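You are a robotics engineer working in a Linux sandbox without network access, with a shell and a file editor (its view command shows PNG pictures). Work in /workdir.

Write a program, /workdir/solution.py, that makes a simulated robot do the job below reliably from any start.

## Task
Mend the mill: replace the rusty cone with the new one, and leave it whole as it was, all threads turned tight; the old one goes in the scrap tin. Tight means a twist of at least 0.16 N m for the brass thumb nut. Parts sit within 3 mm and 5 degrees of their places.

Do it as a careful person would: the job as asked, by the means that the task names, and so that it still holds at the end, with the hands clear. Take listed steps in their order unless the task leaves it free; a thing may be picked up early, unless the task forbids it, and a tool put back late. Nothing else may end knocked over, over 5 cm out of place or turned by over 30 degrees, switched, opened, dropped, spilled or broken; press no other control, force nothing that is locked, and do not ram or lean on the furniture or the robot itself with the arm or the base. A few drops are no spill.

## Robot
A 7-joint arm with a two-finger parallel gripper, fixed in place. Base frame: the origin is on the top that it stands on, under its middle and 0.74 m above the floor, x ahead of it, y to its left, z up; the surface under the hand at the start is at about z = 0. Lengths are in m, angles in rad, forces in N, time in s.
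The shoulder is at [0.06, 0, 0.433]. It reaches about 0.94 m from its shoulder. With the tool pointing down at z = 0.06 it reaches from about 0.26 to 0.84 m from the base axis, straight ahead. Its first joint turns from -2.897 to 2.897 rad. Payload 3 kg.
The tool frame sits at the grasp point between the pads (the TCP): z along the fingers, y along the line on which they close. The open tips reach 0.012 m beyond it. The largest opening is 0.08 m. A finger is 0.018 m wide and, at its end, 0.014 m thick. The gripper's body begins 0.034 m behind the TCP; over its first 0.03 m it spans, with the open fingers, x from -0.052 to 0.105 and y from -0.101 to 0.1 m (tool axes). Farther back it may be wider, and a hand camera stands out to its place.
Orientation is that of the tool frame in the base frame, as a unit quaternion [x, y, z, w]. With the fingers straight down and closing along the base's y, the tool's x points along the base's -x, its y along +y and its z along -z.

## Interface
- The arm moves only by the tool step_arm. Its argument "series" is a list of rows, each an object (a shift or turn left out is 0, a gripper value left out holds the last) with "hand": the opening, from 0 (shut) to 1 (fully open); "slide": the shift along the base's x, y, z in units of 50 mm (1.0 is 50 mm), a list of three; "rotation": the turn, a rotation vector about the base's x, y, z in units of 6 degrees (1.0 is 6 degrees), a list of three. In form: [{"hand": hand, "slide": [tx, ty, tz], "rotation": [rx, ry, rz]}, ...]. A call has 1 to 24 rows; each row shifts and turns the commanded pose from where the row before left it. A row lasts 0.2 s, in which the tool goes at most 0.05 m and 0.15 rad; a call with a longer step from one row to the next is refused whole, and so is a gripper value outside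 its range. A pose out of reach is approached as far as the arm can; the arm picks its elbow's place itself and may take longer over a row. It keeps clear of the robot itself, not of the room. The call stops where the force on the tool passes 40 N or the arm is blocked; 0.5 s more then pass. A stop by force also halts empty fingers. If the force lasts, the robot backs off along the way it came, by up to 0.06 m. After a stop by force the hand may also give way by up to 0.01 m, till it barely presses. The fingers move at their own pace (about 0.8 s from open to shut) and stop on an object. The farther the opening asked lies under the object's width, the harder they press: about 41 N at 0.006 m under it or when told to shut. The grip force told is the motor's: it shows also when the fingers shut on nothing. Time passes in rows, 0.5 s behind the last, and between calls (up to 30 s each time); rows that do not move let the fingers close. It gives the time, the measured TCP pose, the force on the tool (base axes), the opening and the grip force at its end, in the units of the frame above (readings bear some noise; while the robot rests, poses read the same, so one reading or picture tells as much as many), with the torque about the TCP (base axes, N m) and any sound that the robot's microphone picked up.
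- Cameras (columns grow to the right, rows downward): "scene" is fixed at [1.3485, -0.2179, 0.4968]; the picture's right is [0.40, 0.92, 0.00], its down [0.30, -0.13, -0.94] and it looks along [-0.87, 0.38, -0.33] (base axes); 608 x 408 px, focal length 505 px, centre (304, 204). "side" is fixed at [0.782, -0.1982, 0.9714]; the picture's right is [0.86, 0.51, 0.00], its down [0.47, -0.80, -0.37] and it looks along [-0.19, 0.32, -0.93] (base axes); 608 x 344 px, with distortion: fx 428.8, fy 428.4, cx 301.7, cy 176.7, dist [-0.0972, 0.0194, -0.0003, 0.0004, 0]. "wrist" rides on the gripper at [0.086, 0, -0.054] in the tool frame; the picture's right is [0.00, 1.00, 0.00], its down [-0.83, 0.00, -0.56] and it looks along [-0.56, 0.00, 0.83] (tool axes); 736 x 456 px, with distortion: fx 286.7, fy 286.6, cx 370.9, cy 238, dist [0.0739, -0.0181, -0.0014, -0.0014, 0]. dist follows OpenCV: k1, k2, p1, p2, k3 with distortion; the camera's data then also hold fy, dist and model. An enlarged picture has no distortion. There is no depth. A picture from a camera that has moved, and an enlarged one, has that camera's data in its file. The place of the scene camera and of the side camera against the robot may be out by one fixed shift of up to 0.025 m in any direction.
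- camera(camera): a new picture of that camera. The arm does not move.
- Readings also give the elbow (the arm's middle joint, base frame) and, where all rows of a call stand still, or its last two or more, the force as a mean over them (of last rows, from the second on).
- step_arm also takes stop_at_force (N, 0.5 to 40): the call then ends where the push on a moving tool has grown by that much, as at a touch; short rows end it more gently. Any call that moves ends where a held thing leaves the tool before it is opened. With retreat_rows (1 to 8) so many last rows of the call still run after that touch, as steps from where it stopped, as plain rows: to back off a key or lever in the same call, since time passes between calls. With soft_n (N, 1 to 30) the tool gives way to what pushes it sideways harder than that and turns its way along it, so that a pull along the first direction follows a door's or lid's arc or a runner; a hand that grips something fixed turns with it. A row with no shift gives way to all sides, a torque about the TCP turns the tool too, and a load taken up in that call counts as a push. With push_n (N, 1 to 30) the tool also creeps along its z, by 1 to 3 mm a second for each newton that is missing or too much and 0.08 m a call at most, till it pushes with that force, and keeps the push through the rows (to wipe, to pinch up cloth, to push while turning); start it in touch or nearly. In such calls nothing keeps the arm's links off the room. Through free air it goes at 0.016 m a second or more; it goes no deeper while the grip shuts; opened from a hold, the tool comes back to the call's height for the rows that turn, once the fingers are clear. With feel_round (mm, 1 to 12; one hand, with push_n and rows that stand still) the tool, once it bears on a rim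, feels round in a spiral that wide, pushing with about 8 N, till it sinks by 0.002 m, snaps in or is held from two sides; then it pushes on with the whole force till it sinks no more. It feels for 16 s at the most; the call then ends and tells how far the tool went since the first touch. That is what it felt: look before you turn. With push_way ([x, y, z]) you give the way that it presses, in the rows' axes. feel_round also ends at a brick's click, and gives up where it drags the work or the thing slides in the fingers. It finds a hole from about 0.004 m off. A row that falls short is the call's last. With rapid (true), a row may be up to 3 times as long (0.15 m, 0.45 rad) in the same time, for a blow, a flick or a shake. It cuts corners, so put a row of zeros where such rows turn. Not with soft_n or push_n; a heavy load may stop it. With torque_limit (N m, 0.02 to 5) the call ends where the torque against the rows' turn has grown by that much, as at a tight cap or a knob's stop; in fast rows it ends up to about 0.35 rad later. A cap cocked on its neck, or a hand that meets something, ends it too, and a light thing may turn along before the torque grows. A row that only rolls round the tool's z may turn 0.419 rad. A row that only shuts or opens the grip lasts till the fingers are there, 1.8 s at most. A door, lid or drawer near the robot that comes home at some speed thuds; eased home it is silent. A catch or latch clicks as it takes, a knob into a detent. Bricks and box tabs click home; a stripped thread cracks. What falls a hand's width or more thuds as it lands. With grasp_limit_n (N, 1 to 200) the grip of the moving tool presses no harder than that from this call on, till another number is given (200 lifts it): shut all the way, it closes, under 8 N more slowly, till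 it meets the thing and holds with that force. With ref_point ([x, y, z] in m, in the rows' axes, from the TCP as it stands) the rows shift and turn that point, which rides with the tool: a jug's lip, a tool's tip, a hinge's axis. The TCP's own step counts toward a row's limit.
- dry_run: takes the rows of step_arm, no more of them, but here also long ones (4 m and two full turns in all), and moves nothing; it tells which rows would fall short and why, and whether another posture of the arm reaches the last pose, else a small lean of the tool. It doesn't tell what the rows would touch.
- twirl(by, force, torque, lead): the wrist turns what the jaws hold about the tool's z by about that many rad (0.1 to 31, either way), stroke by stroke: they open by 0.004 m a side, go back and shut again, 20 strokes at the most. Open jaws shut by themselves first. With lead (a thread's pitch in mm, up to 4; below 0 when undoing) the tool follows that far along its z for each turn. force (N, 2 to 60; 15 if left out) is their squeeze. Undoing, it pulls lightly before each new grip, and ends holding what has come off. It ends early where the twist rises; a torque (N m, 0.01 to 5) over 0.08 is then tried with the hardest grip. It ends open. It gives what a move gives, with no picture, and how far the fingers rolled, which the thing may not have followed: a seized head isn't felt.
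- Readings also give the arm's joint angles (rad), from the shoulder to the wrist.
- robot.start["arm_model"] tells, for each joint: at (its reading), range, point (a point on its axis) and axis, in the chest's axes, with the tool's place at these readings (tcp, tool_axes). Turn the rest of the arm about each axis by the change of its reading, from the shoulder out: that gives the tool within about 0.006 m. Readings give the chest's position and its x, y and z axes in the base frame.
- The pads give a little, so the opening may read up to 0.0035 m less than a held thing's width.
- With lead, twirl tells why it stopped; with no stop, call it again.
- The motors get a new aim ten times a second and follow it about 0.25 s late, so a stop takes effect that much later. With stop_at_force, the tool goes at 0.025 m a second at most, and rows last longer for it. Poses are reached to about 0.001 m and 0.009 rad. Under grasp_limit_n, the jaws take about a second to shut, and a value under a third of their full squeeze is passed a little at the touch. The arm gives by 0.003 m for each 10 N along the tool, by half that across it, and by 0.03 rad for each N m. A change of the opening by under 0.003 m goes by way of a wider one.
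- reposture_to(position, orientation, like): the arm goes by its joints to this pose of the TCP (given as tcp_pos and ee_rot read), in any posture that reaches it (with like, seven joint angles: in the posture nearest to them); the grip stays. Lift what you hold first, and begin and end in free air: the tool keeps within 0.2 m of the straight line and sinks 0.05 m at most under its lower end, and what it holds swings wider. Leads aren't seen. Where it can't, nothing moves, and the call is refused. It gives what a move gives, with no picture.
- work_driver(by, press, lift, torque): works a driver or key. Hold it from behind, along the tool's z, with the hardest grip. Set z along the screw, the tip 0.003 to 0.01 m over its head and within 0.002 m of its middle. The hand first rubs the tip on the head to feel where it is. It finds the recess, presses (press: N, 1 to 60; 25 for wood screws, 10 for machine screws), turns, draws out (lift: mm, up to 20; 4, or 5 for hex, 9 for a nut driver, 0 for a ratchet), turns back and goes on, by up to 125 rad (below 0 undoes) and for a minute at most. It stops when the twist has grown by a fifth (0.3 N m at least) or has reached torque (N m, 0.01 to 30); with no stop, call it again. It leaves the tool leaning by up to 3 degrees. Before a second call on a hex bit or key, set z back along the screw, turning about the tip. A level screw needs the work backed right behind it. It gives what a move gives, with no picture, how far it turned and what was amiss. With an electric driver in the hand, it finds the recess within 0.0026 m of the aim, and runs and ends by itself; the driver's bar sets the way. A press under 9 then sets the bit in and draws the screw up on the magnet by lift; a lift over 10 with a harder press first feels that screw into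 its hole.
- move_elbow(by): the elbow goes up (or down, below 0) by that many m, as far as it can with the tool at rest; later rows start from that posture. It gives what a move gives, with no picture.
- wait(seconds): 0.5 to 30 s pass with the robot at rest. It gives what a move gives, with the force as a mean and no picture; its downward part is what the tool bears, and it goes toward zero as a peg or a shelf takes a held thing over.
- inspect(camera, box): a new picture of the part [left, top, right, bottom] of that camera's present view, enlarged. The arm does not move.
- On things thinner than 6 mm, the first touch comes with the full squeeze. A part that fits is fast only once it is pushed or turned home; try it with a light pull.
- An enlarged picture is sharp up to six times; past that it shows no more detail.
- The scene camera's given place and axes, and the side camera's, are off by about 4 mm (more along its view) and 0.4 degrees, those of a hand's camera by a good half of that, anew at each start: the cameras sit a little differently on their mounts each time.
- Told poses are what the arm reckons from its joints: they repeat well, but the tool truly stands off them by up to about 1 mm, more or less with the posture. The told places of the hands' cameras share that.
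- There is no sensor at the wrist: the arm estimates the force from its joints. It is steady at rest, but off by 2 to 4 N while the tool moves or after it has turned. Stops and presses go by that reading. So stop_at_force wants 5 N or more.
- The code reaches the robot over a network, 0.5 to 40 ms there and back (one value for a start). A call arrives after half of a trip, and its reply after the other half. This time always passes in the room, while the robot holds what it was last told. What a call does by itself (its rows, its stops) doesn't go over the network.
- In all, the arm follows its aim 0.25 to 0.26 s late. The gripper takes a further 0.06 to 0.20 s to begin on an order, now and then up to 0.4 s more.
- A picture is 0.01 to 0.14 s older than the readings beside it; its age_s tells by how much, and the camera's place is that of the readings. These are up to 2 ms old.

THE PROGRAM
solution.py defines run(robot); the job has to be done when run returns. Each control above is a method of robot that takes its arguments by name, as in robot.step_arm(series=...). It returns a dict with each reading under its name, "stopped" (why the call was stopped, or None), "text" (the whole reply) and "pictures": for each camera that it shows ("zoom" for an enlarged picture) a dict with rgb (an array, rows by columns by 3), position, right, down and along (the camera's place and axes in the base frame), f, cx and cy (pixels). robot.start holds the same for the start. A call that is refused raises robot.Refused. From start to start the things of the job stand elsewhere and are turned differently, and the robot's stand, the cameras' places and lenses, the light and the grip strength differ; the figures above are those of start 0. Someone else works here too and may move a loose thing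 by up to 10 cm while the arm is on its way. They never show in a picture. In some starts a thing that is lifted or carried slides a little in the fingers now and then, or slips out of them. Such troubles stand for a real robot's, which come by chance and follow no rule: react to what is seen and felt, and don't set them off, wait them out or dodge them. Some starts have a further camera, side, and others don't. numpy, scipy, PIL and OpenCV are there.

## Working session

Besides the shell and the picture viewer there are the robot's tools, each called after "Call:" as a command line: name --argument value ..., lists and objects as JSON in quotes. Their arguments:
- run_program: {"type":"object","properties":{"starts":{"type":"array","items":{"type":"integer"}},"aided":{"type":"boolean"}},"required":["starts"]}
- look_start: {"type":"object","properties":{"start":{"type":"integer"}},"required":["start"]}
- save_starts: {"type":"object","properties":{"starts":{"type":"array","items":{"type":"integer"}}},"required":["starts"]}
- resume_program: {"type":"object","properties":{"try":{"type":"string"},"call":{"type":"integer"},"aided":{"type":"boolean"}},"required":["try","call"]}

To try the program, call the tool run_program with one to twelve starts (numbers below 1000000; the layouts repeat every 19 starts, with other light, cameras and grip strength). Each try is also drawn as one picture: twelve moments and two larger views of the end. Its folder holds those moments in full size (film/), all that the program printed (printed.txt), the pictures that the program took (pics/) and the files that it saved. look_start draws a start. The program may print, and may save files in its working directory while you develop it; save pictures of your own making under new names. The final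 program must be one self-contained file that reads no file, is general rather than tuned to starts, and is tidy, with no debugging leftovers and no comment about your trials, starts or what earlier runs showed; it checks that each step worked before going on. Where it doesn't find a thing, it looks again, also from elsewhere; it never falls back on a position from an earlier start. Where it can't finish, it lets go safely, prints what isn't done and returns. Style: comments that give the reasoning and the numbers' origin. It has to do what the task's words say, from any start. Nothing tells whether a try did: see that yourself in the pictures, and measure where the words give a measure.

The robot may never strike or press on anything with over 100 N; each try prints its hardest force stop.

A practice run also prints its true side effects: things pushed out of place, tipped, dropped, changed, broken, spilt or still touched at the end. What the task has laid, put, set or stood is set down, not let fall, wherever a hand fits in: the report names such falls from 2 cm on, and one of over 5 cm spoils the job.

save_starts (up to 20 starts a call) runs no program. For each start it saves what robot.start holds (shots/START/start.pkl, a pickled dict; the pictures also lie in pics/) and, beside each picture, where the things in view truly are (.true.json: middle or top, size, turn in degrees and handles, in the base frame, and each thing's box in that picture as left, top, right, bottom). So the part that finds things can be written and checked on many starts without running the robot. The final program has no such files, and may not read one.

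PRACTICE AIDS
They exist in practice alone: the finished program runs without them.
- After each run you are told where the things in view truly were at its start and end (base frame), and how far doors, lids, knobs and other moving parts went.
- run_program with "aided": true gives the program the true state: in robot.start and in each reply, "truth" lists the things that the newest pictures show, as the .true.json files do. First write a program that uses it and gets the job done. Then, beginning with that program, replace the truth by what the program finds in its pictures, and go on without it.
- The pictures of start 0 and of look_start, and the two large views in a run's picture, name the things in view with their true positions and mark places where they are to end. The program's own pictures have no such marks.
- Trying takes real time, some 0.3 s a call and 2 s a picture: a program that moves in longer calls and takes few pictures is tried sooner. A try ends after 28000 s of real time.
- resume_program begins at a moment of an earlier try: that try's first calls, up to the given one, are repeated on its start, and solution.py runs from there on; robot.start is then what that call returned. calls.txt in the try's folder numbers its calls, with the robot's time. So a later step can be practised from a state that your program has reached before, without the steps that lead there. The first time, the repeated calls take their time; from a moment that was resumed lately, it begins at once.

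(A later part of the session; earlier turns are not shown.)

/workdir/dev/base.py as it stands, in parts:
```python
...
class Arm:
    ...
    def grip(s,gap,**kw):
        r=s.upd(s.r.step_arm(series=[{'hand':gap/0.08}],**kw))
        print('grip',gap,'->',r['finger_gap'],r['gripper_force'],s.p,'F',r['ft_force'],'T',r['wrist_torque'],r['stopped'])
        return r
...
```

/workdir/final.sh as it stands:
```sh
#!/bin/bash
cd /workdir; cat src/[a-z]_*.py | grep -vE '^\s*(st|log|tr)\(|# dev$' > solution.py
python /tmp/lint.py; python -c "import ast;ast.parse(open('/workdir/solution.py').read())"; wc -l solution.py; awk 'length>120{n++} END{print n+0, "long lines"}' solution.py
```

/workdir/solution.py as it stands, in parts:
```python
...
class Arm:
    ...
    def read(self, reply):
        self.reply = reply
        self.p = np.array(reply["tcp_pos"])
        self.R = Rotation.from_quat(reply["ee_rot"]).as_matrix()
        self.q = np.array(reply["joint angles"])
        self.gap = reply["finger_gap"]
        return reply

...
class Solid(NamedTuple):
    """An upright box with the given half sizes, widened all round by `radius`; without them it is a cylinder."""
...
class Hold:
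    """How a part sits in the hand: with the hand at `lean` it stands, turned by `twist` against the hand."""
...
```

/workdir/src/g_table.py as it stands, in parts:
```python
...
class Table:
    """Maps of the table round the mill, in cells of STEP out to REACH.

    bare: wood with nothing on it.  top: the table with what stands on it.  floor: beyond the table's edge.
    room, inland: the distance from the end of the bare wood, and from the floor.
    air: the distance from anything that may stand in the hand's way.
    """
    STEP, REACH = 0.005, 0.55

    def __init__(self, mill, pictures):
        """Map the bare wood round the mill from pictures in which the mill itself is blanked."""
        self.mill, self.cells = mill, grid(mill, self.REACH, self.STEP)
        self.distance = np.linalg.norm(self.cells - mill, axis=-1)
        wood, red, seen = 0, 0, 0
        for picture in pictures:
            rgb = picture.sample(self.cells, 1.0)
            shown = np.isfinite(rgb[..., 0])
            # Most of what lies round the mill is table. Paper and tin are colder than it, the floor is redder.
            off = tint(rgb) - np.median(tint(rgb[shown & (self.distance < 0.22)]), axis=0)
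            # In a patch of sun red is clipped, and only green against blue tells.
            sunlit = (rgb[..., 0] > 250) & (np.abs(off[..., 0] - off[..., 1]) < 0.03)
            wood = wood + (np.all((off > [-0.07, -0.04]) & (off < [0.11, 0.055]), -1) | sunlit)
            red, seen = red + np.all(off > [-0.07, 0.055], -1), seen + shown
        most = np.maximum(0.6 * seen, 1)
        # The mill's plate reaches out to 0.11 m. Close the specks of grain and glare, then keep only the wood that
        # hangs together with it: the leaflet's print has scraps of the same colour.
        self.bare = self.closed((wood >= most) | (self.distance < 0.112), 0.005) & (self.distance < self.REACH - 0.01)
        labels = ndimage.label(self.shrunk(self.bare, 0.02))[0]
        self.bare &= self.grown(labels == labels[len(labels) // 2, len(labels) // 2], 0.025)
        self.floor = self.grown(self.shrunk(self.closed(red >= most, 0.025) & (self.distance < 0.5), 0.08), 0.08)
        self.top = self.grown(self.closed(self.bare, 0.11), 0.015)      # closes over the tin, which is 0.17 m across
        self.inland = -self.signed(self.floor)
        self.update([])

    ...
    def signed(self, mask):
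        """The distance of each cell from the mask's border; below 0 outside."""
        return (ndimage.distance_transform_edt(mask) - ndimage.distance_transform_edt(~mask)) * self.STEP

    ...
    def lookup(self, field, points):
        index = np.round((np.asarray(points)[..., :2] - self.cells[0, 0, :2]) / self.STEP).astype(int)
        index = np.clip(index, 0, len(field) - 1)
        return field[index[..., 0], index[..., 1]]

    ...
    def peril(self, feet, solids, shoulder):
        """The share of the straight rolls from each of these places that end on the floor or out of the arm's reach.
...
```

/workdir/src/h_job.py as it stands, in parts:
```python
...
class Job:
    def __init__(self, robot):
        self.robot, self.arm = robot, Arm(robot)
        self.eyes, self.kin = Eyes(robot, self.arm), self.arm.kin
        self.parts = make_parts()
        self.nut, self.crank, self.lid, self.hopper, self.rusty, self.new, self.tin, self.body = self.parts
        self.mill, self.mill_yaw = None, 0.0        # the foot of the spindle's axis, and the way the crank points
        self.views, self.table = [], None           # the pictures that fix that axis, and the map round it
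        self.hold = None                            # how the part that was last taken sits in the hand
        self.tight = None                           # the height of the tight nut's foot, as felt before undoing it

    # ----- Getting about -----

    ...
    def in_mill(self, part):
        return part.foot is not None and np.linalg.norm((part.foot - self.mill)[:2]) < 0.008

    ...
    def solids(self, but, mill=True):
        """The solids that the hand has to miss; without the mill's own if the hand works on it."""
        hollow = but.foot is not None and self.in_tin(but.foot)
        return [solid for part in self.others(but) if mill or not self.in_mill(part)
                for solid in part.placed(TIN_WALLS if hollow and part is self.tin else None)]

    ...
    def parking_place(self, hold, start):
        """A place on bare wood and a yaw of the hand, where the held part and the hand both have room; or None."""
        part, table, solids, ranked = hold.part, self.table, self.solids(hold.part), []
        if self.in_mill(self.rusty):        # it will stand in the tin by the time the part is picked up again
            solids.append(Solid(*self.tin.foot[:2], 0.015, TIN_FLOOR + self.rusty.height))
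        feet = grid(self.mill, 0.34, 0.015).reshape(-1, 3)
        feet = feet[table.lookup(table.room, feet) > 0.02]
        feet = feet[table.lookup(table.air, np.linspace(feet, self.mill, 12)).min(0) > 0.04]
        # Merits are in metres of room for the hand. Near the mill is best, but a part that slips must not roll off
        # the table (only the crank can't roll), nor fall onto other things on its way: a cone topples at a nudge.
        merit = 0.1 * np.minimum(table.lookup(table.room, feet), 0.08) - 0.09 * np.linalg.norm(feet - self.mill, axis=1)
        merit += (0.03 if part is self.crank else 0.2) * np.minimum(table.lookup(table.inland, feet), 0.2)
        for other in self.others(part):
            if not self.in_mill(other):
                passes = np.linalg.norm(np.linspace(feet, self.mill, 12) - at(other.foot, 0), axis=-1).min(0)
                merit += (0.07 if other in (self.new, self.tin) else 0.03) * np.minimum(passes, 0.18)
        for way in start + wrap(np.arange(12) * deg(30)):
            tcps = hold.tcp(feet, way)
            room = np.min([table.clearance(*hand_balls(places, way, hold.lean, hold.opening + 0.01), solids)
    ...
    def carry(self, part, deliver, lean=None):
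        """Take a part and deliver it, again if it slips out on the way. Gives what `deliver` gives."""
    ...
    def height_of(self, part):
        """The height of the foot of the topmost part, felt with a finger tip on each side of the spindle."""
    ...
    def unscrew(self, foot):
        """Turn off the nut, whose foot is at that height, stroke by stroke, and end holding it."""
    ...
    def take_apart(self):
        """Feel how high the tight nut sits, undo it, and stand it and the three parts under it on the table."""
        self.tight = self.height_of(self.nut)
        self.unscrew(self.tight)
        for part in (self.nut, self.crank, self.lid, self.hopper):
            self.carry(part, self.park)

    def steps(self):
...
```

View /tmp/pk_P.png

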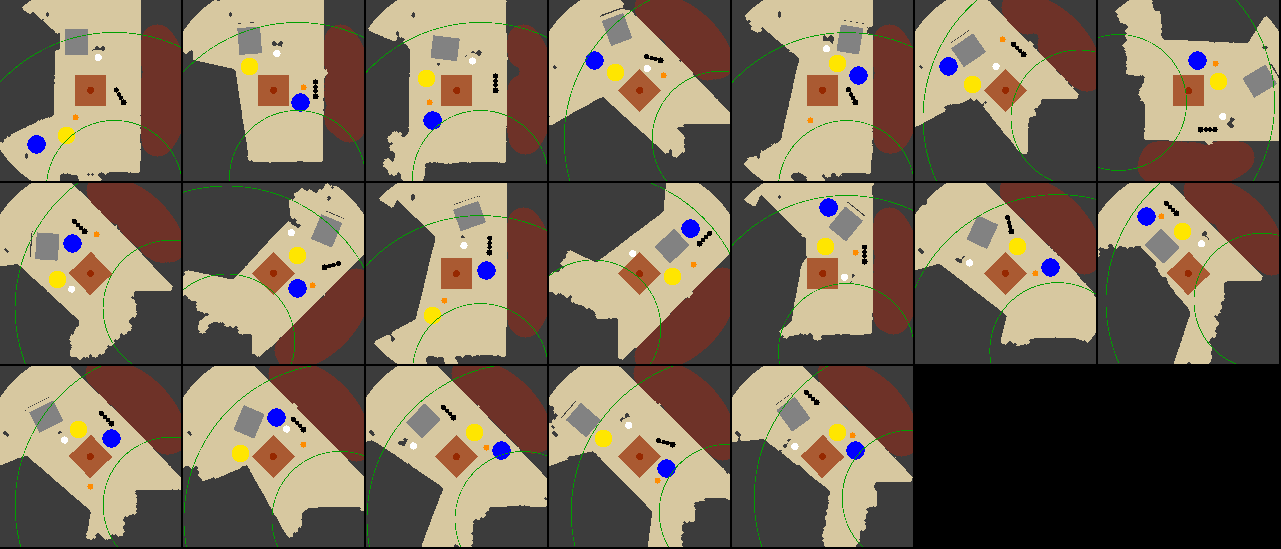

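```bash
cd /workdir && cat dev/pk.py && cat dev/plan.py && sed -n 1,189p src/e_parts.py
```

```text
from plan import *
from multiprocessing import Pool
code = ''.join(l for f in sorted(glob.glob('/workdir/src/[a-z]_*.py')) for l in open(f) if not re.match(r'\s*(st|log|tr)\(', l) and not l.rstrip().endswith('# dev'))
INL = "merit += (0.03 if part is self.crank else 0.2) * np.minimum(table.lookup(table.inland, feet), 0.2)"
def PER(h, l, n, c): return (INL, "merit -= dict(hopper=%g, lid=%g, nut=%g, crank=%g).get(part.name, 0.2) * table.peril(feet, solids, self.kin.shoulder)" % (h, l, n, c))
STR = ("- 0.56) - 0.14, 0)", "- 0.53) - 0.17, 0)")
BOOK = ("        feet = grid(self.mill, 0.34, 0.015)", "        solids += getattr(self, 'kept', []) if part is not self.hopper else []\n        feet = grid(self.mill, 0.34, 0.015)")
V = {'now': [], 'P': [PER(0.5, 0.25, 0.15, 0.05), BOOK], 'PS': [PER(0.5, 0.25, 0.15, 0.05), STR, BOOK], 'PSnobook': [PER(0.5, 0.25, 0.15, 0.05), STR]}
def var(name):
    c = code
    for a, b in V[name]:
        assert a in c; c = c.replace(a, b)
    g = {}; exec(compile(c, 'src', 'exec'), g); tiles = []; A = []; R = []
    for k in range(19):
        j = job(g, k)
        if BOOK in V[name]:
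            place = j.parking_place(g['Hold'](j.hopper, j.hopper.grip.lean), j.mill_yaw)
            j.kept = [g['Solid'](*place[0][:2], 0.07, 0.047)]
        A.append(park_all(g, j)); tiles.append(draw(j))
        R.append([j.table.peril(p.foot[None], j.solids(p), j.kin.shoulder)[0] for p in j.parts[:4]])
    sheet(tiles, 7, '/tmp/pk_%s.png' % name); R = np.array(R)
    A = np.array([[x or (np.nan,) * 3 for x in o] for o in A])
    return '\n'.join('%s %s peril%% %s mean %.1f dist %.2f room %s' % (name, n, np.round(R[:, i] * 100).astype(int), 100 * R[:, i].mean(), A[:, i, 1].mean(), np.round(np.sort(A[:, i, 2])[:4] * 1000)) for i, n in enumerate(('nut', 'crank', 'lid', 'hopper')) if n != 'crank')
if __name__ == '__main__':
    with Pool(2) as P: print('\n'.join(P.map(var, list(V), chunksize=1)))
import sys, glob, re, pickle, time
import numpy as np, cv2
sys.path.insert(0, '/workdir/dev')
from off import start, sheet
def load(path=None):
    g = {}
    code = open(path).read() if path else ''.join(l for f in sorted(glob.glob('/workdir/src/[a-z]_*.py')) for l in open(f) if not re.match(r'\s*(st|log|tr)\(', l) and not l.rstrip().endswith('# dev'))
    exec(compile(code, 'src', 'exec'), g); return g
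SURV = {}
for f in sorted(glob.glob('/workdir/runs/*/survey.pkl')):
    SURV[int(re.search(r'start(\d+)', f)[1]) % 19] = f
class Fake:
    def __init__(s, k): s.start = start(k)
    def camera(s, camera): return s.start
def job(g, k):
    j = g['Job'](Fake(k)); d = pickle.load(open(SURV[k], 'rb'))
    j.table = g['Table'].__new__(g['Table']); j.table.__dict__.update(d['table']); j.mill, j.mill_yaw = d['mill'], d['yaw']
    for p, (foot, yaw) in zip(j.parts, d['parts']): p.foot, p.yaw = foot, yaw
    j.table.inland = -j.table.signed(j.table.floor)
    return j
def park_all(g, j, n=4):
    out = []
    for part in j.parts[:n]:
        hold = g['Hold'](part, part.grip.lean); yaw = j.way_to_grip(hold, part.foot, part.yaw, j.solids(part, False))
        hold.twist = part.twist = g['wrap'](part.yaw - yaw); part.foot = None
        place = j.parking_place(hold, yaw)
        if place is None: out.append(None); continue
        part.foot, part.yaw = place[0], place[1] + hold.twist
        out.append((j.table.lookup(j.table.inland, part.foot), np.linalg.norm(part.foot - j.mill), j.judge(hold, place[0], place[1], j.solids(part))[0]))
    return out
def draw(j, extra=()):
    t = j.table; im = np.zeros(t.bare.shape + (3,), np.uint8) + 60
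    im[t.floor] = (110, 50, 40); im[t.bare] = (215, 200, 160)
    cols = [(255, 140, 0), (0, 0, 0), (0, 0, 255), (255, 230, 0), (150, 40, 0), (255, 255, 255), (130, 130, 130), (170, 90, 50)]
    for p, c in list(zip(j.parts, cols))[::-1]:
        if p.foot is not None:
            for s in p.placed(): im[s.beside(t.cells) < 0] = c
    for pts in extra:
        idx = np.clip(np.round((pts[:, :2] - t.cells[0, 0, :2]) / t.STEP).astype(int), 0, len(im) - 1); im[idx[:, 0], idx[:, 1]] = (255, 0, 255)
    d = np.linalg.norm((t.cells - j.kin.shoulder)[..., :2], axis=-1); im[(np.abs(d - 0.34) < 0.002) | (np.abs(d - 0.78) < 0.002)] = (0, 160, 0)
    return im[20:-20, 20:-20][::-1, ::-1]
if __name__ == '__main__':
    g = load(*sys.argv[1:]); tiles = []; A = []
    for k in range(19):
        j = job(g, k); o = park_all(g, j); tiles.append(draw(j)); A.append(o)
    A = np.array([[x or (np.nan,) * 3 for x in o] for o in A])
    for i, n in enumerate(('nut', 'crank', 'lid', 'hopper')):
        print(n, 'inland cm', np.round(A[:, i, 0] * 100).astype(int), 'mean dist %.2f min room %.3f' % (A[:, i, 1].mean(), A[:, i, 2].min()))
    sheet(tiles, 7, '/tmp/m.png')


# ---------------------------------------------------------------------------------------------
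# The mill's parts. Their sizes and heights are measured on this make of mill, and hold wherever it stands.
# ---------------------------------------------------------------------------------------------

TIPS = 0.0125           # how far the finger tips reach past the TCP
CORNER = 0.0155         # and how far below it the corner of a leaning finger may be
SPINDLE_TOP = 0.185
NUT_REST = 0.182        # the foot of the loose nut, where it rests on the thread's start
BOX_TOP = 0.078         # the board that tops the mill's wooden box
TIN_FLOOR = 0.004
PITCH = 0.00125         # the spindle's thread is an M8


def wall(radius, low, high, cue, count=48):
    """A cylinder's outline: the near half of its lower edge and the far half of its upper edge."""
    return Edges.circle(low, radius, cue, 1, count) + Edges.circle(high, radius, cue, -1, count)


def frame(half_x, half_y, z, cue, side=0, share=0.7, count=6):
    """The middle `share` of each of a level rectangle's sides."""
    corners = np.array([[1, -1, 1], [1, 1, 1], [-1, 1, 1], [-1, -1, 1]]) * [half_x, half_y, z]
    sides = [Edges.line(a + (b - a) * (1 - share) / 2, b - (b - a) * (1 - share) / 2, cue, side, count)
             for a, b in zip(corners, np.roll(corners, -1, 0))]
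    return sum(sides[1:], sides[0])


def bar(start, end, half, low, high, cue):
    """The outline of a flat bar along x."""
    sides = [Edges.line((a, y, z), (b, y, z), cue, side, 12)
             for a, b, y in ((start, end, -half), (end, start, half)) for z, side in ((low, 1), (high, -1))]
    return sum(sides[1:], sides[0])


# The edges by which a standing part is recognised and placed exactly.
NUT_TOP = Edges.circle(0.0153, 0.01455, BRASS, -1) + Edges.circle(0.016, 0.00415, DARK, 0, 24)
NUT_EDGES = NUT_TOP + Edges.circle(0.006, 0.01455, BRASS, 1)
CRANK_ARM = bar(0.021, 0.05, 0.0065, 0.0005, 0.0045, DARK)
CRANK_HUB = wall(0.015, 0.001, 0.0148, DARK)
LID_EDGES = wall(0.046, 0.007, 0.008, BLUE, 72)
HOPPER_EDGES = (wall(0.044, 0.032, 0.047, BRASS, 72) + Edges.circle(0.047, 0.0423, ANY, 1, 72)
                + Edges.circle(0.034, 0.0423, ANY, -1, 72) + Edges.circle(0.007, 0.015, ANY, -1, 24))
CONE_BORE = Edges.circle(0.09, 0.0042, DARK, 0, 32)
TIN_OUTLINE = frame(0.063, 0.053, 0.004, BLUE, 1) + frame(0.064, 0.054, 0.029, BLUE, -1)
TIN_EDGES = frame(0.064, 0.054, 0.029, STEEL, count=8)
BODY_EDGES = frame(0.075, 0.075, 0.012, ANY, count=10) + frame(0.059, 0.059, BOX_TOP, ANY, count=10)


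def drum(cue, *profile, x=0.0):
    """A convex body of revolution through the points (height, radius)."""
    return cue, np.vstack([ring((x, 0, height), radius) for height, radius in profile])


def tipped(*angles):
    """Rotation vectors, in degrees, that tip a part about its y."""
    return [(0, angle, 0) for angle in angles]


# The shapes by which a fallen part is found. It stands, leans on something, or lies on its side or its back.
# The odd tilts follow from the profiles: the hopper lies on its flange and its bowl at 66 degrees, a cone at 97.
NUT_SHAPE = Shape(tipped(0, 25, 90, 180), 35,
                  [drum(BRASS, (0, 0.0072), (0.006, 0.0072)), drum(BRASS, (0.006, 0.0146), (0.016, 0.0146))],
                  top=[(DARK, 0.016, 0.0042)], underside=[(DARK, 0, 0.0042), (ANY, 0, 0.0072)])
CRANK_SHAPE = Shape(tipped(0, -20, 20, 165) + [(angle, 0, 0) for angle in (-90, 90)], 35,
                    [drum(DARK, (0, 0.015), (0.016, 0.015)),
                     (DARK, np.array(list(product((0, 0.08), (-0.0065, 0.0065), (0, 0.005))))),
                     drum(ANY, (0.008, 0.012), (0.03, 0.012), (0.038, 0.006), x=0.072)])
LID_SHAPE = Shape(tipped(0, 15, 33, 165, 180), 82,
                  [drum(BLUE, (0, 0.0385), (0.006, 0.0385)), drum(BLUE, (0.006, 0.0457), (0.0085, 0.0457)),
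                   drum(BLUE, (0.0085, 0.015), (0.023, 0.015))],
                  top=[(DARK, 0.023, 0.0105), (ANY, 0.023, 0.015)],
                  underside=[(DARK, 0.006, 0.0105), (ANY, 0, 0.0355), (ANY, 0, 0.0385)])
HOPPER_SHAPE = Shape(tipped(0, 11, 28, 47, 66, 180), 25,
                     [drum(BRASS, (0, 0.03), (0.01, 0.03)), drum(BRASS, (0.012, 0.02), (0.032, 0.044), (0.047, 0.044))],
                     top=[(ANY, 0.047, 0.0423)])
CONE_SHAPE = Shape(tipped(0, 20, 75, 97), 20,
                   [drum(ANY, (0, 0.0177), (0.003, 0.0177), (0.027, 0.0092)),
                    drum(ANY, (0.027, 0.0092), (0.074, 0.0092)), drum(ANY, (0.074, 0.0075), (0.09, 0.0075))],
                   top=[(DARK, 0.09, 0.0042)], underside=[(DARK, 0, 0.0042)])


class Solid(NamedTuple):
    """An upright box with the given half sizes, widened all round by `radius`; without them it is a cylinder."""
    x: float
    y: float
    radius: float
    top: float
    half: tuple = (0.0, 0.0)
    yaw: float = 0.0

    def beside(self, points):
        """The level distance of the points from it; below 0 inside."""
        off = np.abs((points[..., :2] - self[:2]) @ turn(UP * self.yaw)[:2, :2]) - self.half
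        return np.linalg.norm(np.maximum(off, 0), axis=-1) + np.minimum(off.max(-1), 0) - self.radius

    def hull(self, bottom):
        """Points round it, 3 mm off, from that height up."""
        corners = product((-self.half[0], self.half[0]), (-self.half[1], self.half[1]), (bottom, self.top))
        centres = [at(self, 0) + turn(UP * self.yaw) @ corner for corner in set(corners)]
        return np.vstack([ring(centre, self.radius + 0.003, 12) for centre in centres])


TIN_WALLS = ([Solid(x, 0, 0.003, 0.03, (0, 0.053)) for x in (-0.063, 0.063)]
             + [Solid(0, y, 0.003, 0.03, (0.063, 0)) for y in (-0.053, 0.053)])


class Grip(NamedTuple):
    """A way to hold a part."""
    point: np.ndarray       # the TCP, from the foot of the standing part, in axes that turn with the hand
    width: float            # the opening that is read on it
    opening: float          # of the fingers as they come down round it
    lean: float = 0.0       # of the hand against the part's axis
    slack: float = np.pi    # how far that lean may differ


class Part:
    """A thing of the job, and where it is now.

    solids: those that contain it, in its own frame; the one that is gripped comes first.
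    turns: how many of its yaws look alike (0: round).  seat: the height of its foot in the mill.
    """

    def __init__(self, name, solids, edges, shape=None, grip=None, turns=0, seat=0.0):
        self.name, self.solids, self.edges, self.shape = name, [Solid(*solid) for solid in solids], edges, shape
        self.grip, self.turns, self.seat, self.height = grip, turns, seat, self.solids[0].top
        self.depth = grip and self.height - grip.point[2] + TIPS    # how far it can slide in the fingers
        self.foot, self.yaw = None, 0.0                             # no foot: it is in the hand, or lost
        self.twist = 0.0                                            # its turn against the hand when last taken

    def spare_grip(self, tilt, twist):
        """The grip for standing it up from that tilt, where it is turned by `twist` against the hand."""
        if self.shape is CONE_SHAPE:        # nearer its weight
            return self.grip._replace(point=UP * 0.062)
        if self.shape is CRANK_SHAPE and abs(np.sin(twist)) > 0.6:      # its arm is in a finger's way at the hub
            return Grip(0.072 * heading(twist) + UP * 0.024, 0.0235, 0.04)
        if self.shape is LID_SHAPE and abs(tilt) > np.pi / 2:       # the ring on its underside just fits the open hand
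            return Grip(UP * -0.0085, 0.076, 0.08, np.pi, deg(62))
        if self.shape is HOPPER_SHAPE and abs(tilt) > deg(135):     # upside down, it offers its flange
            return Grip(UP * 0.003, 0.059, 0.074, np.pi, deg(60))
        if self.shape is HOPPER_SHAPE and abs(tilt) > deg(55):      # off the spindle, the hand may lean either way
            return self.grip._replace(lean=0.0, slack=deg(67))
        return self.grip

    def placed(self, solids=None):
        """Its solids in the room."""
        tops = [(self.foot + turn(UP * self.yaw) @ at(solid, solid.top), solid) for solid in solids or self.solids]
        return [solid._replace(x=x, y=y, top=top, yaw=self.yaw) for (x, y, top), solid in tops]

    def hulls(self):
        return [solid.hull(self.foot[2]) for solid in self.placed()]


class Hold:
    """How a part sits in the hand: with the hand at `lean` it stands, turned by `twist` against the hand."""

    def __init__(self, part, lean, grip=None, twist=0.0):
        self.part, self.lean, self.twist = part, lean, twist
        self.grip, self.width, self.opening = (grip or part.grip)[:3]
        self.hangs = self.grip[2] + part.depth      # below the TCP, at the most
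        self.rights = True                          # it stands once it is let go

    def tcp(self, foot, yaw):
        return foot + turn(UP * yaw) @ self.grip

    def foot(self, tcp, yaw):
        return tcp - turn(UP * yaw) @ self.grip


def make_parts():
    """The mill's five parts from the top down, then the new cone, the tin and the mill's body."""
    # Each grip keeps the finger tips 1.5 mm or more off what lies below.
    # The hopper is wider than the hand opens. Its rim is pinched, with a lean that keeps the palm off the spindle.
    # A cone is held by its round shaft, as deep as the palm allows over the spindle.
    cone = [(0, 0, 0.01, 0.09), (0, 0, 0.018, 0.027)], CONE_BORE, CONE_SHAPE, Grip(UP * 0.075, 0.018, 0.034)
    crank = [(0, 0, 0.015, 0.016), (0.026, 0, 0.011, 0.005), (0.046, 0, 0.011, 0.005), (0.072, 0, 0.013, 0.04)]
    body = [(0, 0, 0.002, 0.012, (0.075, 0.075)), (0, 0, 0.002, BOX_TOP + 0.002, (0.059, 0.059)),
            (0, 0, 0.005, SPINDLE_TOP)]
    knob = Grip(UP * 0.014, 0.029, 0.045)       # the nut and the crank's hub are alike in size
    return (Part("nut", [(0, 0, 0.015, 0.016)], NUT_EDGES, NUT_SHAPE, knob, seat=0.174),
            Part("crank", crank, CRANK_HUB + CRANK_ARM, CRANK_SHAPE, knob, turns=1, seat=0.157),
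            Part("lid", [(0, 0, 0.015, 0.023), (0, 0, 0.046, 0.009)], LID_EDGES, LID_SHAPE,
                 Grip(UP * 0.023, 0.029, 0.048, slack=deg(16)), seat=0.134),
            Part("hopper", [(0, 0, 0.044, 0.047)], HOPPER_EDGES, HOPPER_SHAPE,
                 Grip(np.array([0.0018, -0.0425, 0.0475]), 0.004, 0.016, deg(45), deg(21)), seat=0.093),
            Part("rusty cone", *cone, seat=0.083),
            Part("new cone", *cone, seat=0.083),
            Part("tin", [(0, 0, 0.004, 0.03, (0.063, 0.053))], TIN_EDGES, turns=2),
            Part("mill", body, BODY_EDGES, turns=4))
```

```bash
cd /workdir && cat src/a_head.py src/b_arm.py
```

```text
"""Mend the poppy mill: swap its rusty cone for the new one and screw the mill tight again.

On the mill's spindle sit, from below, the cone, the hopper, the lid, the crank and the thumb nut. The program
  1. finds the mill, the scrap tin and the new cone with the wrist camera, and maps the bare table round them,
  2. unscrews the nut, and stands the nut, the crank, the lid and the hopper on the table,
  3. stands the rusty cone in the tin,
  4. puts on the new cone, the hopper, the lid and the crank, turned as it was, and feels that they are seated,
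  5. runs the nut down and tightens it.
A loose part is looked at just before it is taken. One that has been moved or has slipped out of the fingers is
searched for, and is stood up again if it has fallen over.

Lengths are in m, angles in rad and forces in N, in the base frame; the table top is z = 0. A part's `foot` is the
point where its axis meets its underside. The hand's `yaw` is the way its camera looks, and its `lean` is its tilt
about the line on which the fingers close.
"""

from contextlib import suppress
from itertools import product
from typing import NamedTuple

import cv2
import numpy as np
from scipy import ndimage
from scipy.optimize import least_squares
from scipy.spatial.transform import Rotation

UP = np.array([0.0, 0.0, 1.0])
deg = np.radians


class Trouble(Exception):
    """A step could not be done; the text says which."""


class Blocked(Trouble):
    """A move did not arrive."""


class Dropped(Trouble):
    """The held part has left the fingers."""


def say(*words):
    print(*words, flush=True)


def wrap(angle, period=2 * np.pi):
    """The same angle, within half a period of 0."""
    return (angle + period / 2) % period - period / 2


def heading(angle):
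    """The level unit vector in that direction."""
    return np.array([np.cos(angle), np.sin(angle), 0.0])


def yaw_of(axes):
    return np.arctan2(axes[1, 0], axes[0, 0])


def at(xy, z):
    """The point over or under `xy` at the height z."""
    return np.array([xy[0], xy[1], z], float)


def turn(vector):
    """The matrix of a rotation vector; `turn_of` is its inverse."""
    return cv2.Rodrigues(np.asarray(vector, float))[0]


def turn_of(matrix):
    return Rotation.from_matrix(matrix).as_rotvec()


def hand_axes(yaw, lean=0.0):
    """Tool axes: fingers down, the camera looking along `yaw`; a lean above 0 raises the camera's side."""
    return turn([0, 0, yaw]) @ turn([0, lean, 0]) @ np.diag([-1.0, 1.0, -1.0])


# ---------------------------------------------------------------------------------------------
# The arm
# ---------------------------------------------------------------------------------------------

HARDEST = 200       # the grasp limit that leaves the fingers their full squeeze of some 41 N


class Kinematics:
    """The arm's own model, used to judge reach and to keep the elbow up."""

    def __init__(self, start):
        model = start["arm_model"]
        origin, axes = np.array(start["chest position"]), np.array(start["chest axes"]).T
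        self.zero = np.array(model["at"])
        self.low, self.high = np.array(model["range"]).T
        self.points = origin + np.array(model["point"]) @ axes.T
        self.axes = np.array(model["axis"]) @ axes.T
        self.axes /= np.linalg.norm(self.axes, axis=1)[:, None]
        self.tcp = origin + axes @ model["tcp"]
        self.tool = axes @ np.array(model["tool_axes"]).T
        self.shoulder = self.points[0]

    def bearing(self, p):
        """The direction of a point from the first joint's axis."""
        return np.arctan2(p[1] - self.shoulder[1], p[0] - self.shoulder[0])

    def forward(self, q):
        """TCP, tool axes, and each joint's point and axis at the joint angles q."""
        R, t, points, axes = np.eye(3), np.zeros(3), [], []
        for point, axis, angle in zip(self.points, self.axes, q - self.zero):
            points.append(R @ point + t)
            axes.append(R @ axis)
            step = turn(axis * angle)
            t = t + R @ (point - step @ point)
            R = R @ step
        return R @ self.tcp + t, R @ self.tool, np.array(points), np.array(axes)

    def posture(self, p, yaw, lean=0.0):
        """Elbow-up joint angles for a pose, or None. `yaw` counts whole turns: the last joint follows it."""
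        goal, bearing = hand_axes(yaw, lean), self.bearing(p)
        roll = bearing - yaw
        # Damped Newton steps, from the posture in which the arm points down at a place 0.5 m ahead.
        q = np.array([bearing, 0.3, 0.0, 2.1, -lean * np.sin(roll), 0.7 + 0.7 * lean * np.cos(roll), roll])
        stiff = np.array([1.0, 1.0, 0.15, 1.0, 0.7, 1.0, 1.0])      # the third joint swings the elbow out
        for _ in range(40):
            tcp, axes, points, joints = self.forward(q)
            error = np.r_[p - tcp, 0.3 * cv2.Rodrigues(goal @ axes.T)[0].ravel()]
            if np.abs(error).max() < 3e-4:
                return q if self.margin(q) > 0.1 else None
            J = np.vstack([np.cross(joints, tcp - points).T, 0.3 * joints.T]) * stiff
            step = stiff * (J.T @ np.linalg.solve(J @ J.T + 2e-4 * np.eye(6), error))
            q = q + step * min(1.0, 0.4 / np.abs(step).max())
        return None

    def forearm(self, q):
        """Middles and radii of balls along the forearm and round the housing that stands out along the sixth axis."""
        _, _, points, axes = self.forward(q)
        housing = points[4] + 0.07 * axes[5] - np.outer([0, 0.1], axes[4])
        return np.vstack([np.linspace(points[4], points[3], 5), housing]), np.array([0.07] * 5 + [0.066, 0.05])

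    def margin(self, q):
        """Least distance of a joint from its stop; an almost straight elbow (0.5 rad) counts as one."""
        return min((q - self.low).min(), (self.high - q).min(), q[3] - 0.5)


class Arm:
    """Moves to absolute poses. The robot takes shifts of its commanded pose, so that is tracked here."""

    def __init__(self, robot):
        self.robot, self.kin = robot, Kinematics(robot.start)
        self.holding, self.least_gap = None, 0.0
        self.read(robot.start)
        self.sync()

    def read(self, reply):
        self.reply = reply
        self.p = np.array(reply["tcp_pos"])
        self.R = Rotation.from_quat(reply["ee_rot"]).as_matrix()
        self.q = np.array(reply["joint angles"])
        self.gap = reply["finger_gap"]
        return reply

    def sync(self):
        """Take the measured pose for the commanded one, as the robot does after a stop."""
        self.aim, self.aim_R = self.p.copy(), self.R
        guess = self.q[0] + self.q[2] * np.cos(self.q[1]) - self.q[6]
        self.yaw = guess + wrap(np.arctan2(-self.R[0, 1], self.R[1, 1]) - guess)
        self.lean = np.arctan2(self.R[2, 0], -self.R[2, 2])

    def send(self, poses, **options):
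        """Run through the poses (place, axes), a row each. True if the last one was reached."""
        rows = []
        for p, R in poses:      # a row's units are 50 mm and 6 degrees, and a call takes 24 rows
            rows.append({"slide": ((p - self.aim) / 0.05).tolist(),
                         "rotation": (turn_of(R @ self.aim_R.T) / deg(6)).tolist()})
            self.aim, self.aim_R = p, R
        stopped = False
        for first in range(0, len(rows), 24):
            reply = self.read(self.robot.step_arm(series=rows[first:first + 24], **options))
            stopped = bool(reply["stopped"]) or "out of reach" in reply["text"]
            if stopped:
                break
        # Poses are reached to about 1 mm and 0.009 rad; four times that is a miss.
        off = np.linalg.norm(self.p - self.aim) > 0.004 or np.linalg.norm(turn_of(self.R @ self.aim_R.T)) > 0.04
        if stopped or off:
            self.sync()
        self.check_hold()
        return not (stopped or off)

    def take(self, part):
        """The fingers hold the part now, and have lost it once they close to less than `least_gap`.

        A part may slide to a thinner place and still be held: a cone's square reads 13 mm, the edge of the hopper's
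        rim 1 mm. The bare spindle, which the fingers can shut on when a part has slid out, reads 7 mm.
        """
        self.holding, self.least_gap = part, 0.01 if self.gap > 0.01 else 0.0005

    def check_hold(self):
        if self.holding and (self.gap < self.least_gap or "left the tool" in (self.reply["stopped"] or "")):
            part, self.holding = self.holding, None
            raise Dropped("the %s slipped out of the fingers" % part.name)

    def line(self, p, yaw=None, lean=None, speed=0.15, eased=True, **options):
        """One straight move; eased moves start and end gently. True if it arrived."""
        p = np.array(p, float)
        start, end = np.r_[self.aim, self.yaw, self.lean], np.r_[p, self.yaw, self.lean]
        end[3:] = [old if new is None else new for old, new in zip(end[3:], (yaw, lean))]
        way, askew = end - start, turn_of(self.aim_R @ hand_axes(*start[3:]).T)     # a stop can leave the hand askew
        # A row lasts 0.2 s and may turn 0.15 rad; an eased move peaks at pi / 2 of its mean pace.
        angle = np.linalg.norm(way[3:]) + np.linalg.norm(askew)
        rows = max(np.linalg.norm(way[:3]) / min(0.2 * speed, 0.03), angle / 0.085, 1)
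        share = np.linspace(0, 1, int(np.ceil(rows)) + 1)[1:]
        if eased:
            share = (1 - np.cos(np.pi * share)) / 2
        steps = start + share[:, None] * way
        self.yaw, self.lean = end[3:]
        poses = [(step[:3], turn((1 - done) * askew) @ hand_axes(*step[3:])) for done, step in zip(share, steps)]
        return self.send(poses, **options)

    def move(self, p, yaw=None, lean=None, speed=0.15):
        """A straight move through free air, which has to arrive."""
        yaw, lean = self.yaw if yaw is None else yaw, self.lean if lean is None else lean
        for _ in range(3):
            if self.line(p, yaw, lean, speed):
                return
            if any(words in (self.reply["stopped"] or "") for words in ("force", "on something")):
                raise Blocked("the arm met something on its way")
            if self.p[2] > 0.24:        # a new posture may sink the tool by 0.05 m, and the mill is 0.19 m tall
                self.raise_elbow(0.0)
        raise Blocked("the arm cannot reach %s" % np.round(p, 3))

    def raise_elbow(self, slack=0.5):
        """The elbow wanders as the hand travels. Bring it back up once a joint is `slack` off its proper angle."""
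        q = self.kin.posture(self.aim, self.yaw, self.lean)
        if q is None or np.abs(q - self.q).max() <= slack:
            return
        yaw, lean, aim = self.yaw, self.lean, self.aim
        orientation = Rotation.from_matrix(hand_axes(yaw, lean)).as_quat()
        try:
            self.read(self.robot.reposture_to(position=aim.tolist(), orientation=orientation.tolist(), like=q.tolist()))
        except self.robot.Refused:
            return
        self.sync()
        self.check_hold()
        self.line(aim, yaw, lean)

    def settle(self, p, tolerance=0.0005):
        """Friction leaves the TCP up to 1 mm off its aim; nudge it till it is near enough."""
        p = np.array(p, float)
        for _ in range(4):
            error = p - self.p
            if np.linalg.norm(error[:2]) < tolerance and abs(error[2]) < 0.0008:
                break
            self.aim = p - 0.6 * error
            self.send([(p, self.aim_R)])

    def touch(self, z, force=5.0, speed=0.005):
        """Down to z or to a touch; True at a touch. At 5 mm/s the 0.25 s lag of a stop costs about 1 mm.

        The force is estimated with an error of 2 to 4 N, which can stop the hand in free air.
        So a touch counts only once it repeats at the same height.
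        """
        last = np.inf
        for _ in range(5):
            if self.line(at(self.aim, z), speed=speed, eased=False, stop_at_force=force):
                return False
            if self.p[2] > last - 0.0006:
                break
            last, speed = self.p[2], min(speed, 0.008)
        return True

    def feel_round(self, push):
        """Press straight down with `push` N and let the robot feel for the hole within 4 mm."""
        self.read(self.robot.step_arm(series=[{}] * 3, push_n=push, push_way=[0, 0, -1], feel_round=4))
        self.sync()
        self.check_hold()

    def roll(self, angle, rise=0.0, pace=0.4, **options):
        """Turn the upright hand about its own axis, in rows of `pace` rad (0.419 are allowed)."""
        share = np.linspace(0, 1, int(np.ceil(abs(angle) / pace)) + 1)[1:]
        poses = [(self.aim + UP * rise * s, turn(UP * angle * s) @ self.aim_R) for s in share]
        self.yaw += angle
        return self.send(poses, **options)

    def fingers(self, gap, squeeze=HARDEST):
        """Open or shut the fingers towards that gap; gives the gap at which they stopped."""
        self.holding = None
        self.read(self.robot.step_arm(series=[{"hand": float(np.clip(gap / 0.08, 0, 1))}], grasp_limit_n=squeeze))
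        return self.gap
```

```bash
cd /workdir && python - <<'E'
import re
p='src/h_job.py'; s=open(p).read()
def rep(a,b):
    global s
    assert s.count(a)==1, (s.count(a), a)
    s=s.replace(a,b)
rep("""        self.tight = None                           # the height of the tight nut's foot, as felt before undoing it
""","""        self.tight = None                           # the height of the tight nut's foot, as felt before undoing it
        self.kept = []                              # room on the table that is kept free, as solids
""")
rep("""        part, table, solids, ranked = hold.part, self.table, self.solids(hold.part), []
        if self.in_mill(self.rusty):        # it will""","""        part, table, solids, ranked = hold.part, self.table, self.solids(hold.part) + self.kept, []
        if self.in_mill(self.rusty):        # it will""")
rep("""        # Merits are in metres of room for the hand. Near the mill is best, but a part that slips must not roll off
        # the table (only the crank can't roll), nor fall onto other things on its way: a cone topples at a nudge.
""","""        # Merits are in metres of room for the hand. Near the mill is best, but a part that slips must not roll out
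        # of reach (large round ones roll farthest), nor fall onto other things on its way: a cone topples at a nudge.
""")
rep("""        merit += (0.03 if part is self.crank else 0.2) * np.minimum(table.lookup(table.inland, feet), 0.2)
""","""        rolls = {self.hopper: 0.5, self.lid: 0.25, self.nut: 0.15, self.crank: 0.05}.get(part, 0.2)
        merit -= rolls * table.peril(feet, solids, self.kin.shoulder)
""")
rep("""        self.tight = self.height_of(self.nut)
        self.unscrew(self.tight)
        for part in (self.nut, self.crank, self.lid, self.hopper):
            self.carry(part, self.park)
""","""        # The hopper comes off last but needs the most sheltered place, so that is kept free, with 26 mm round it.
        place = self.parking_place(Hold(self.hopper, self.hopper.grip.lean), self.mill_yaw)
        self.kept = [Solid(*place[0][:2], 0.07, self.hopper.height)] if place else []
        self.tight = self.height_of(self.nut)
        self.unscrew(self.tight)
        for part in (self.nut, self.crank, self.lid):
            self.carry(part, self.park)
        self.kept = []
        self.carry(self.hopper, self.park)
""")
open(p,'w').write(s)
p='src/g_table.py'; s=open(p).read()
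rep("""    room, inland: the distance from the end of the bare wood, and from the floor.
    air: the distance from anything that may stand in the hand's way.
""","""    room: the distance from the end of the bare wood.  air: that from anything that may stand in the hand's way.
""")
rep("""        self.inland = -self.signed(self.floor)
""","")
open(p,'w').write(s)
E
./final.sh; grep -n inland solution.py; cd dev && time python plan.py
```

```text
unused top ['run']
unused methods []
unread attrs set()
unused local posed {'eye'}
UNDEFINED top angle
UNDEFINED top x
UNDEFINED top y
UNDEFINED top z
1828 solution.py
0 long lines
nut inland cm [48  9 40  9 32  8 38 10 14 33  6  9 12 15 36 11 11 28 11] mean dist 0.19 min room 0.015
crank inland cm [34  8  6 27  9  8 36 13  9  9  9  5  7  8  8  5 10 10 10] mean dist 0.20 min room 0.022
lid inland cm [10 15 39 19 10 37 27 21 21 10 10 24 10 13 17 11 10 27 12] mean dist 0.19 min room 0.008
hopper inland cm [27 38 40 31 18 35 44 39 12 38  9 24 18 12 12 36 29 33 27] mean dist 0.18 min room 0.009
real	1m19.332s
user	1m19.305s
sys	0m0.196s
```

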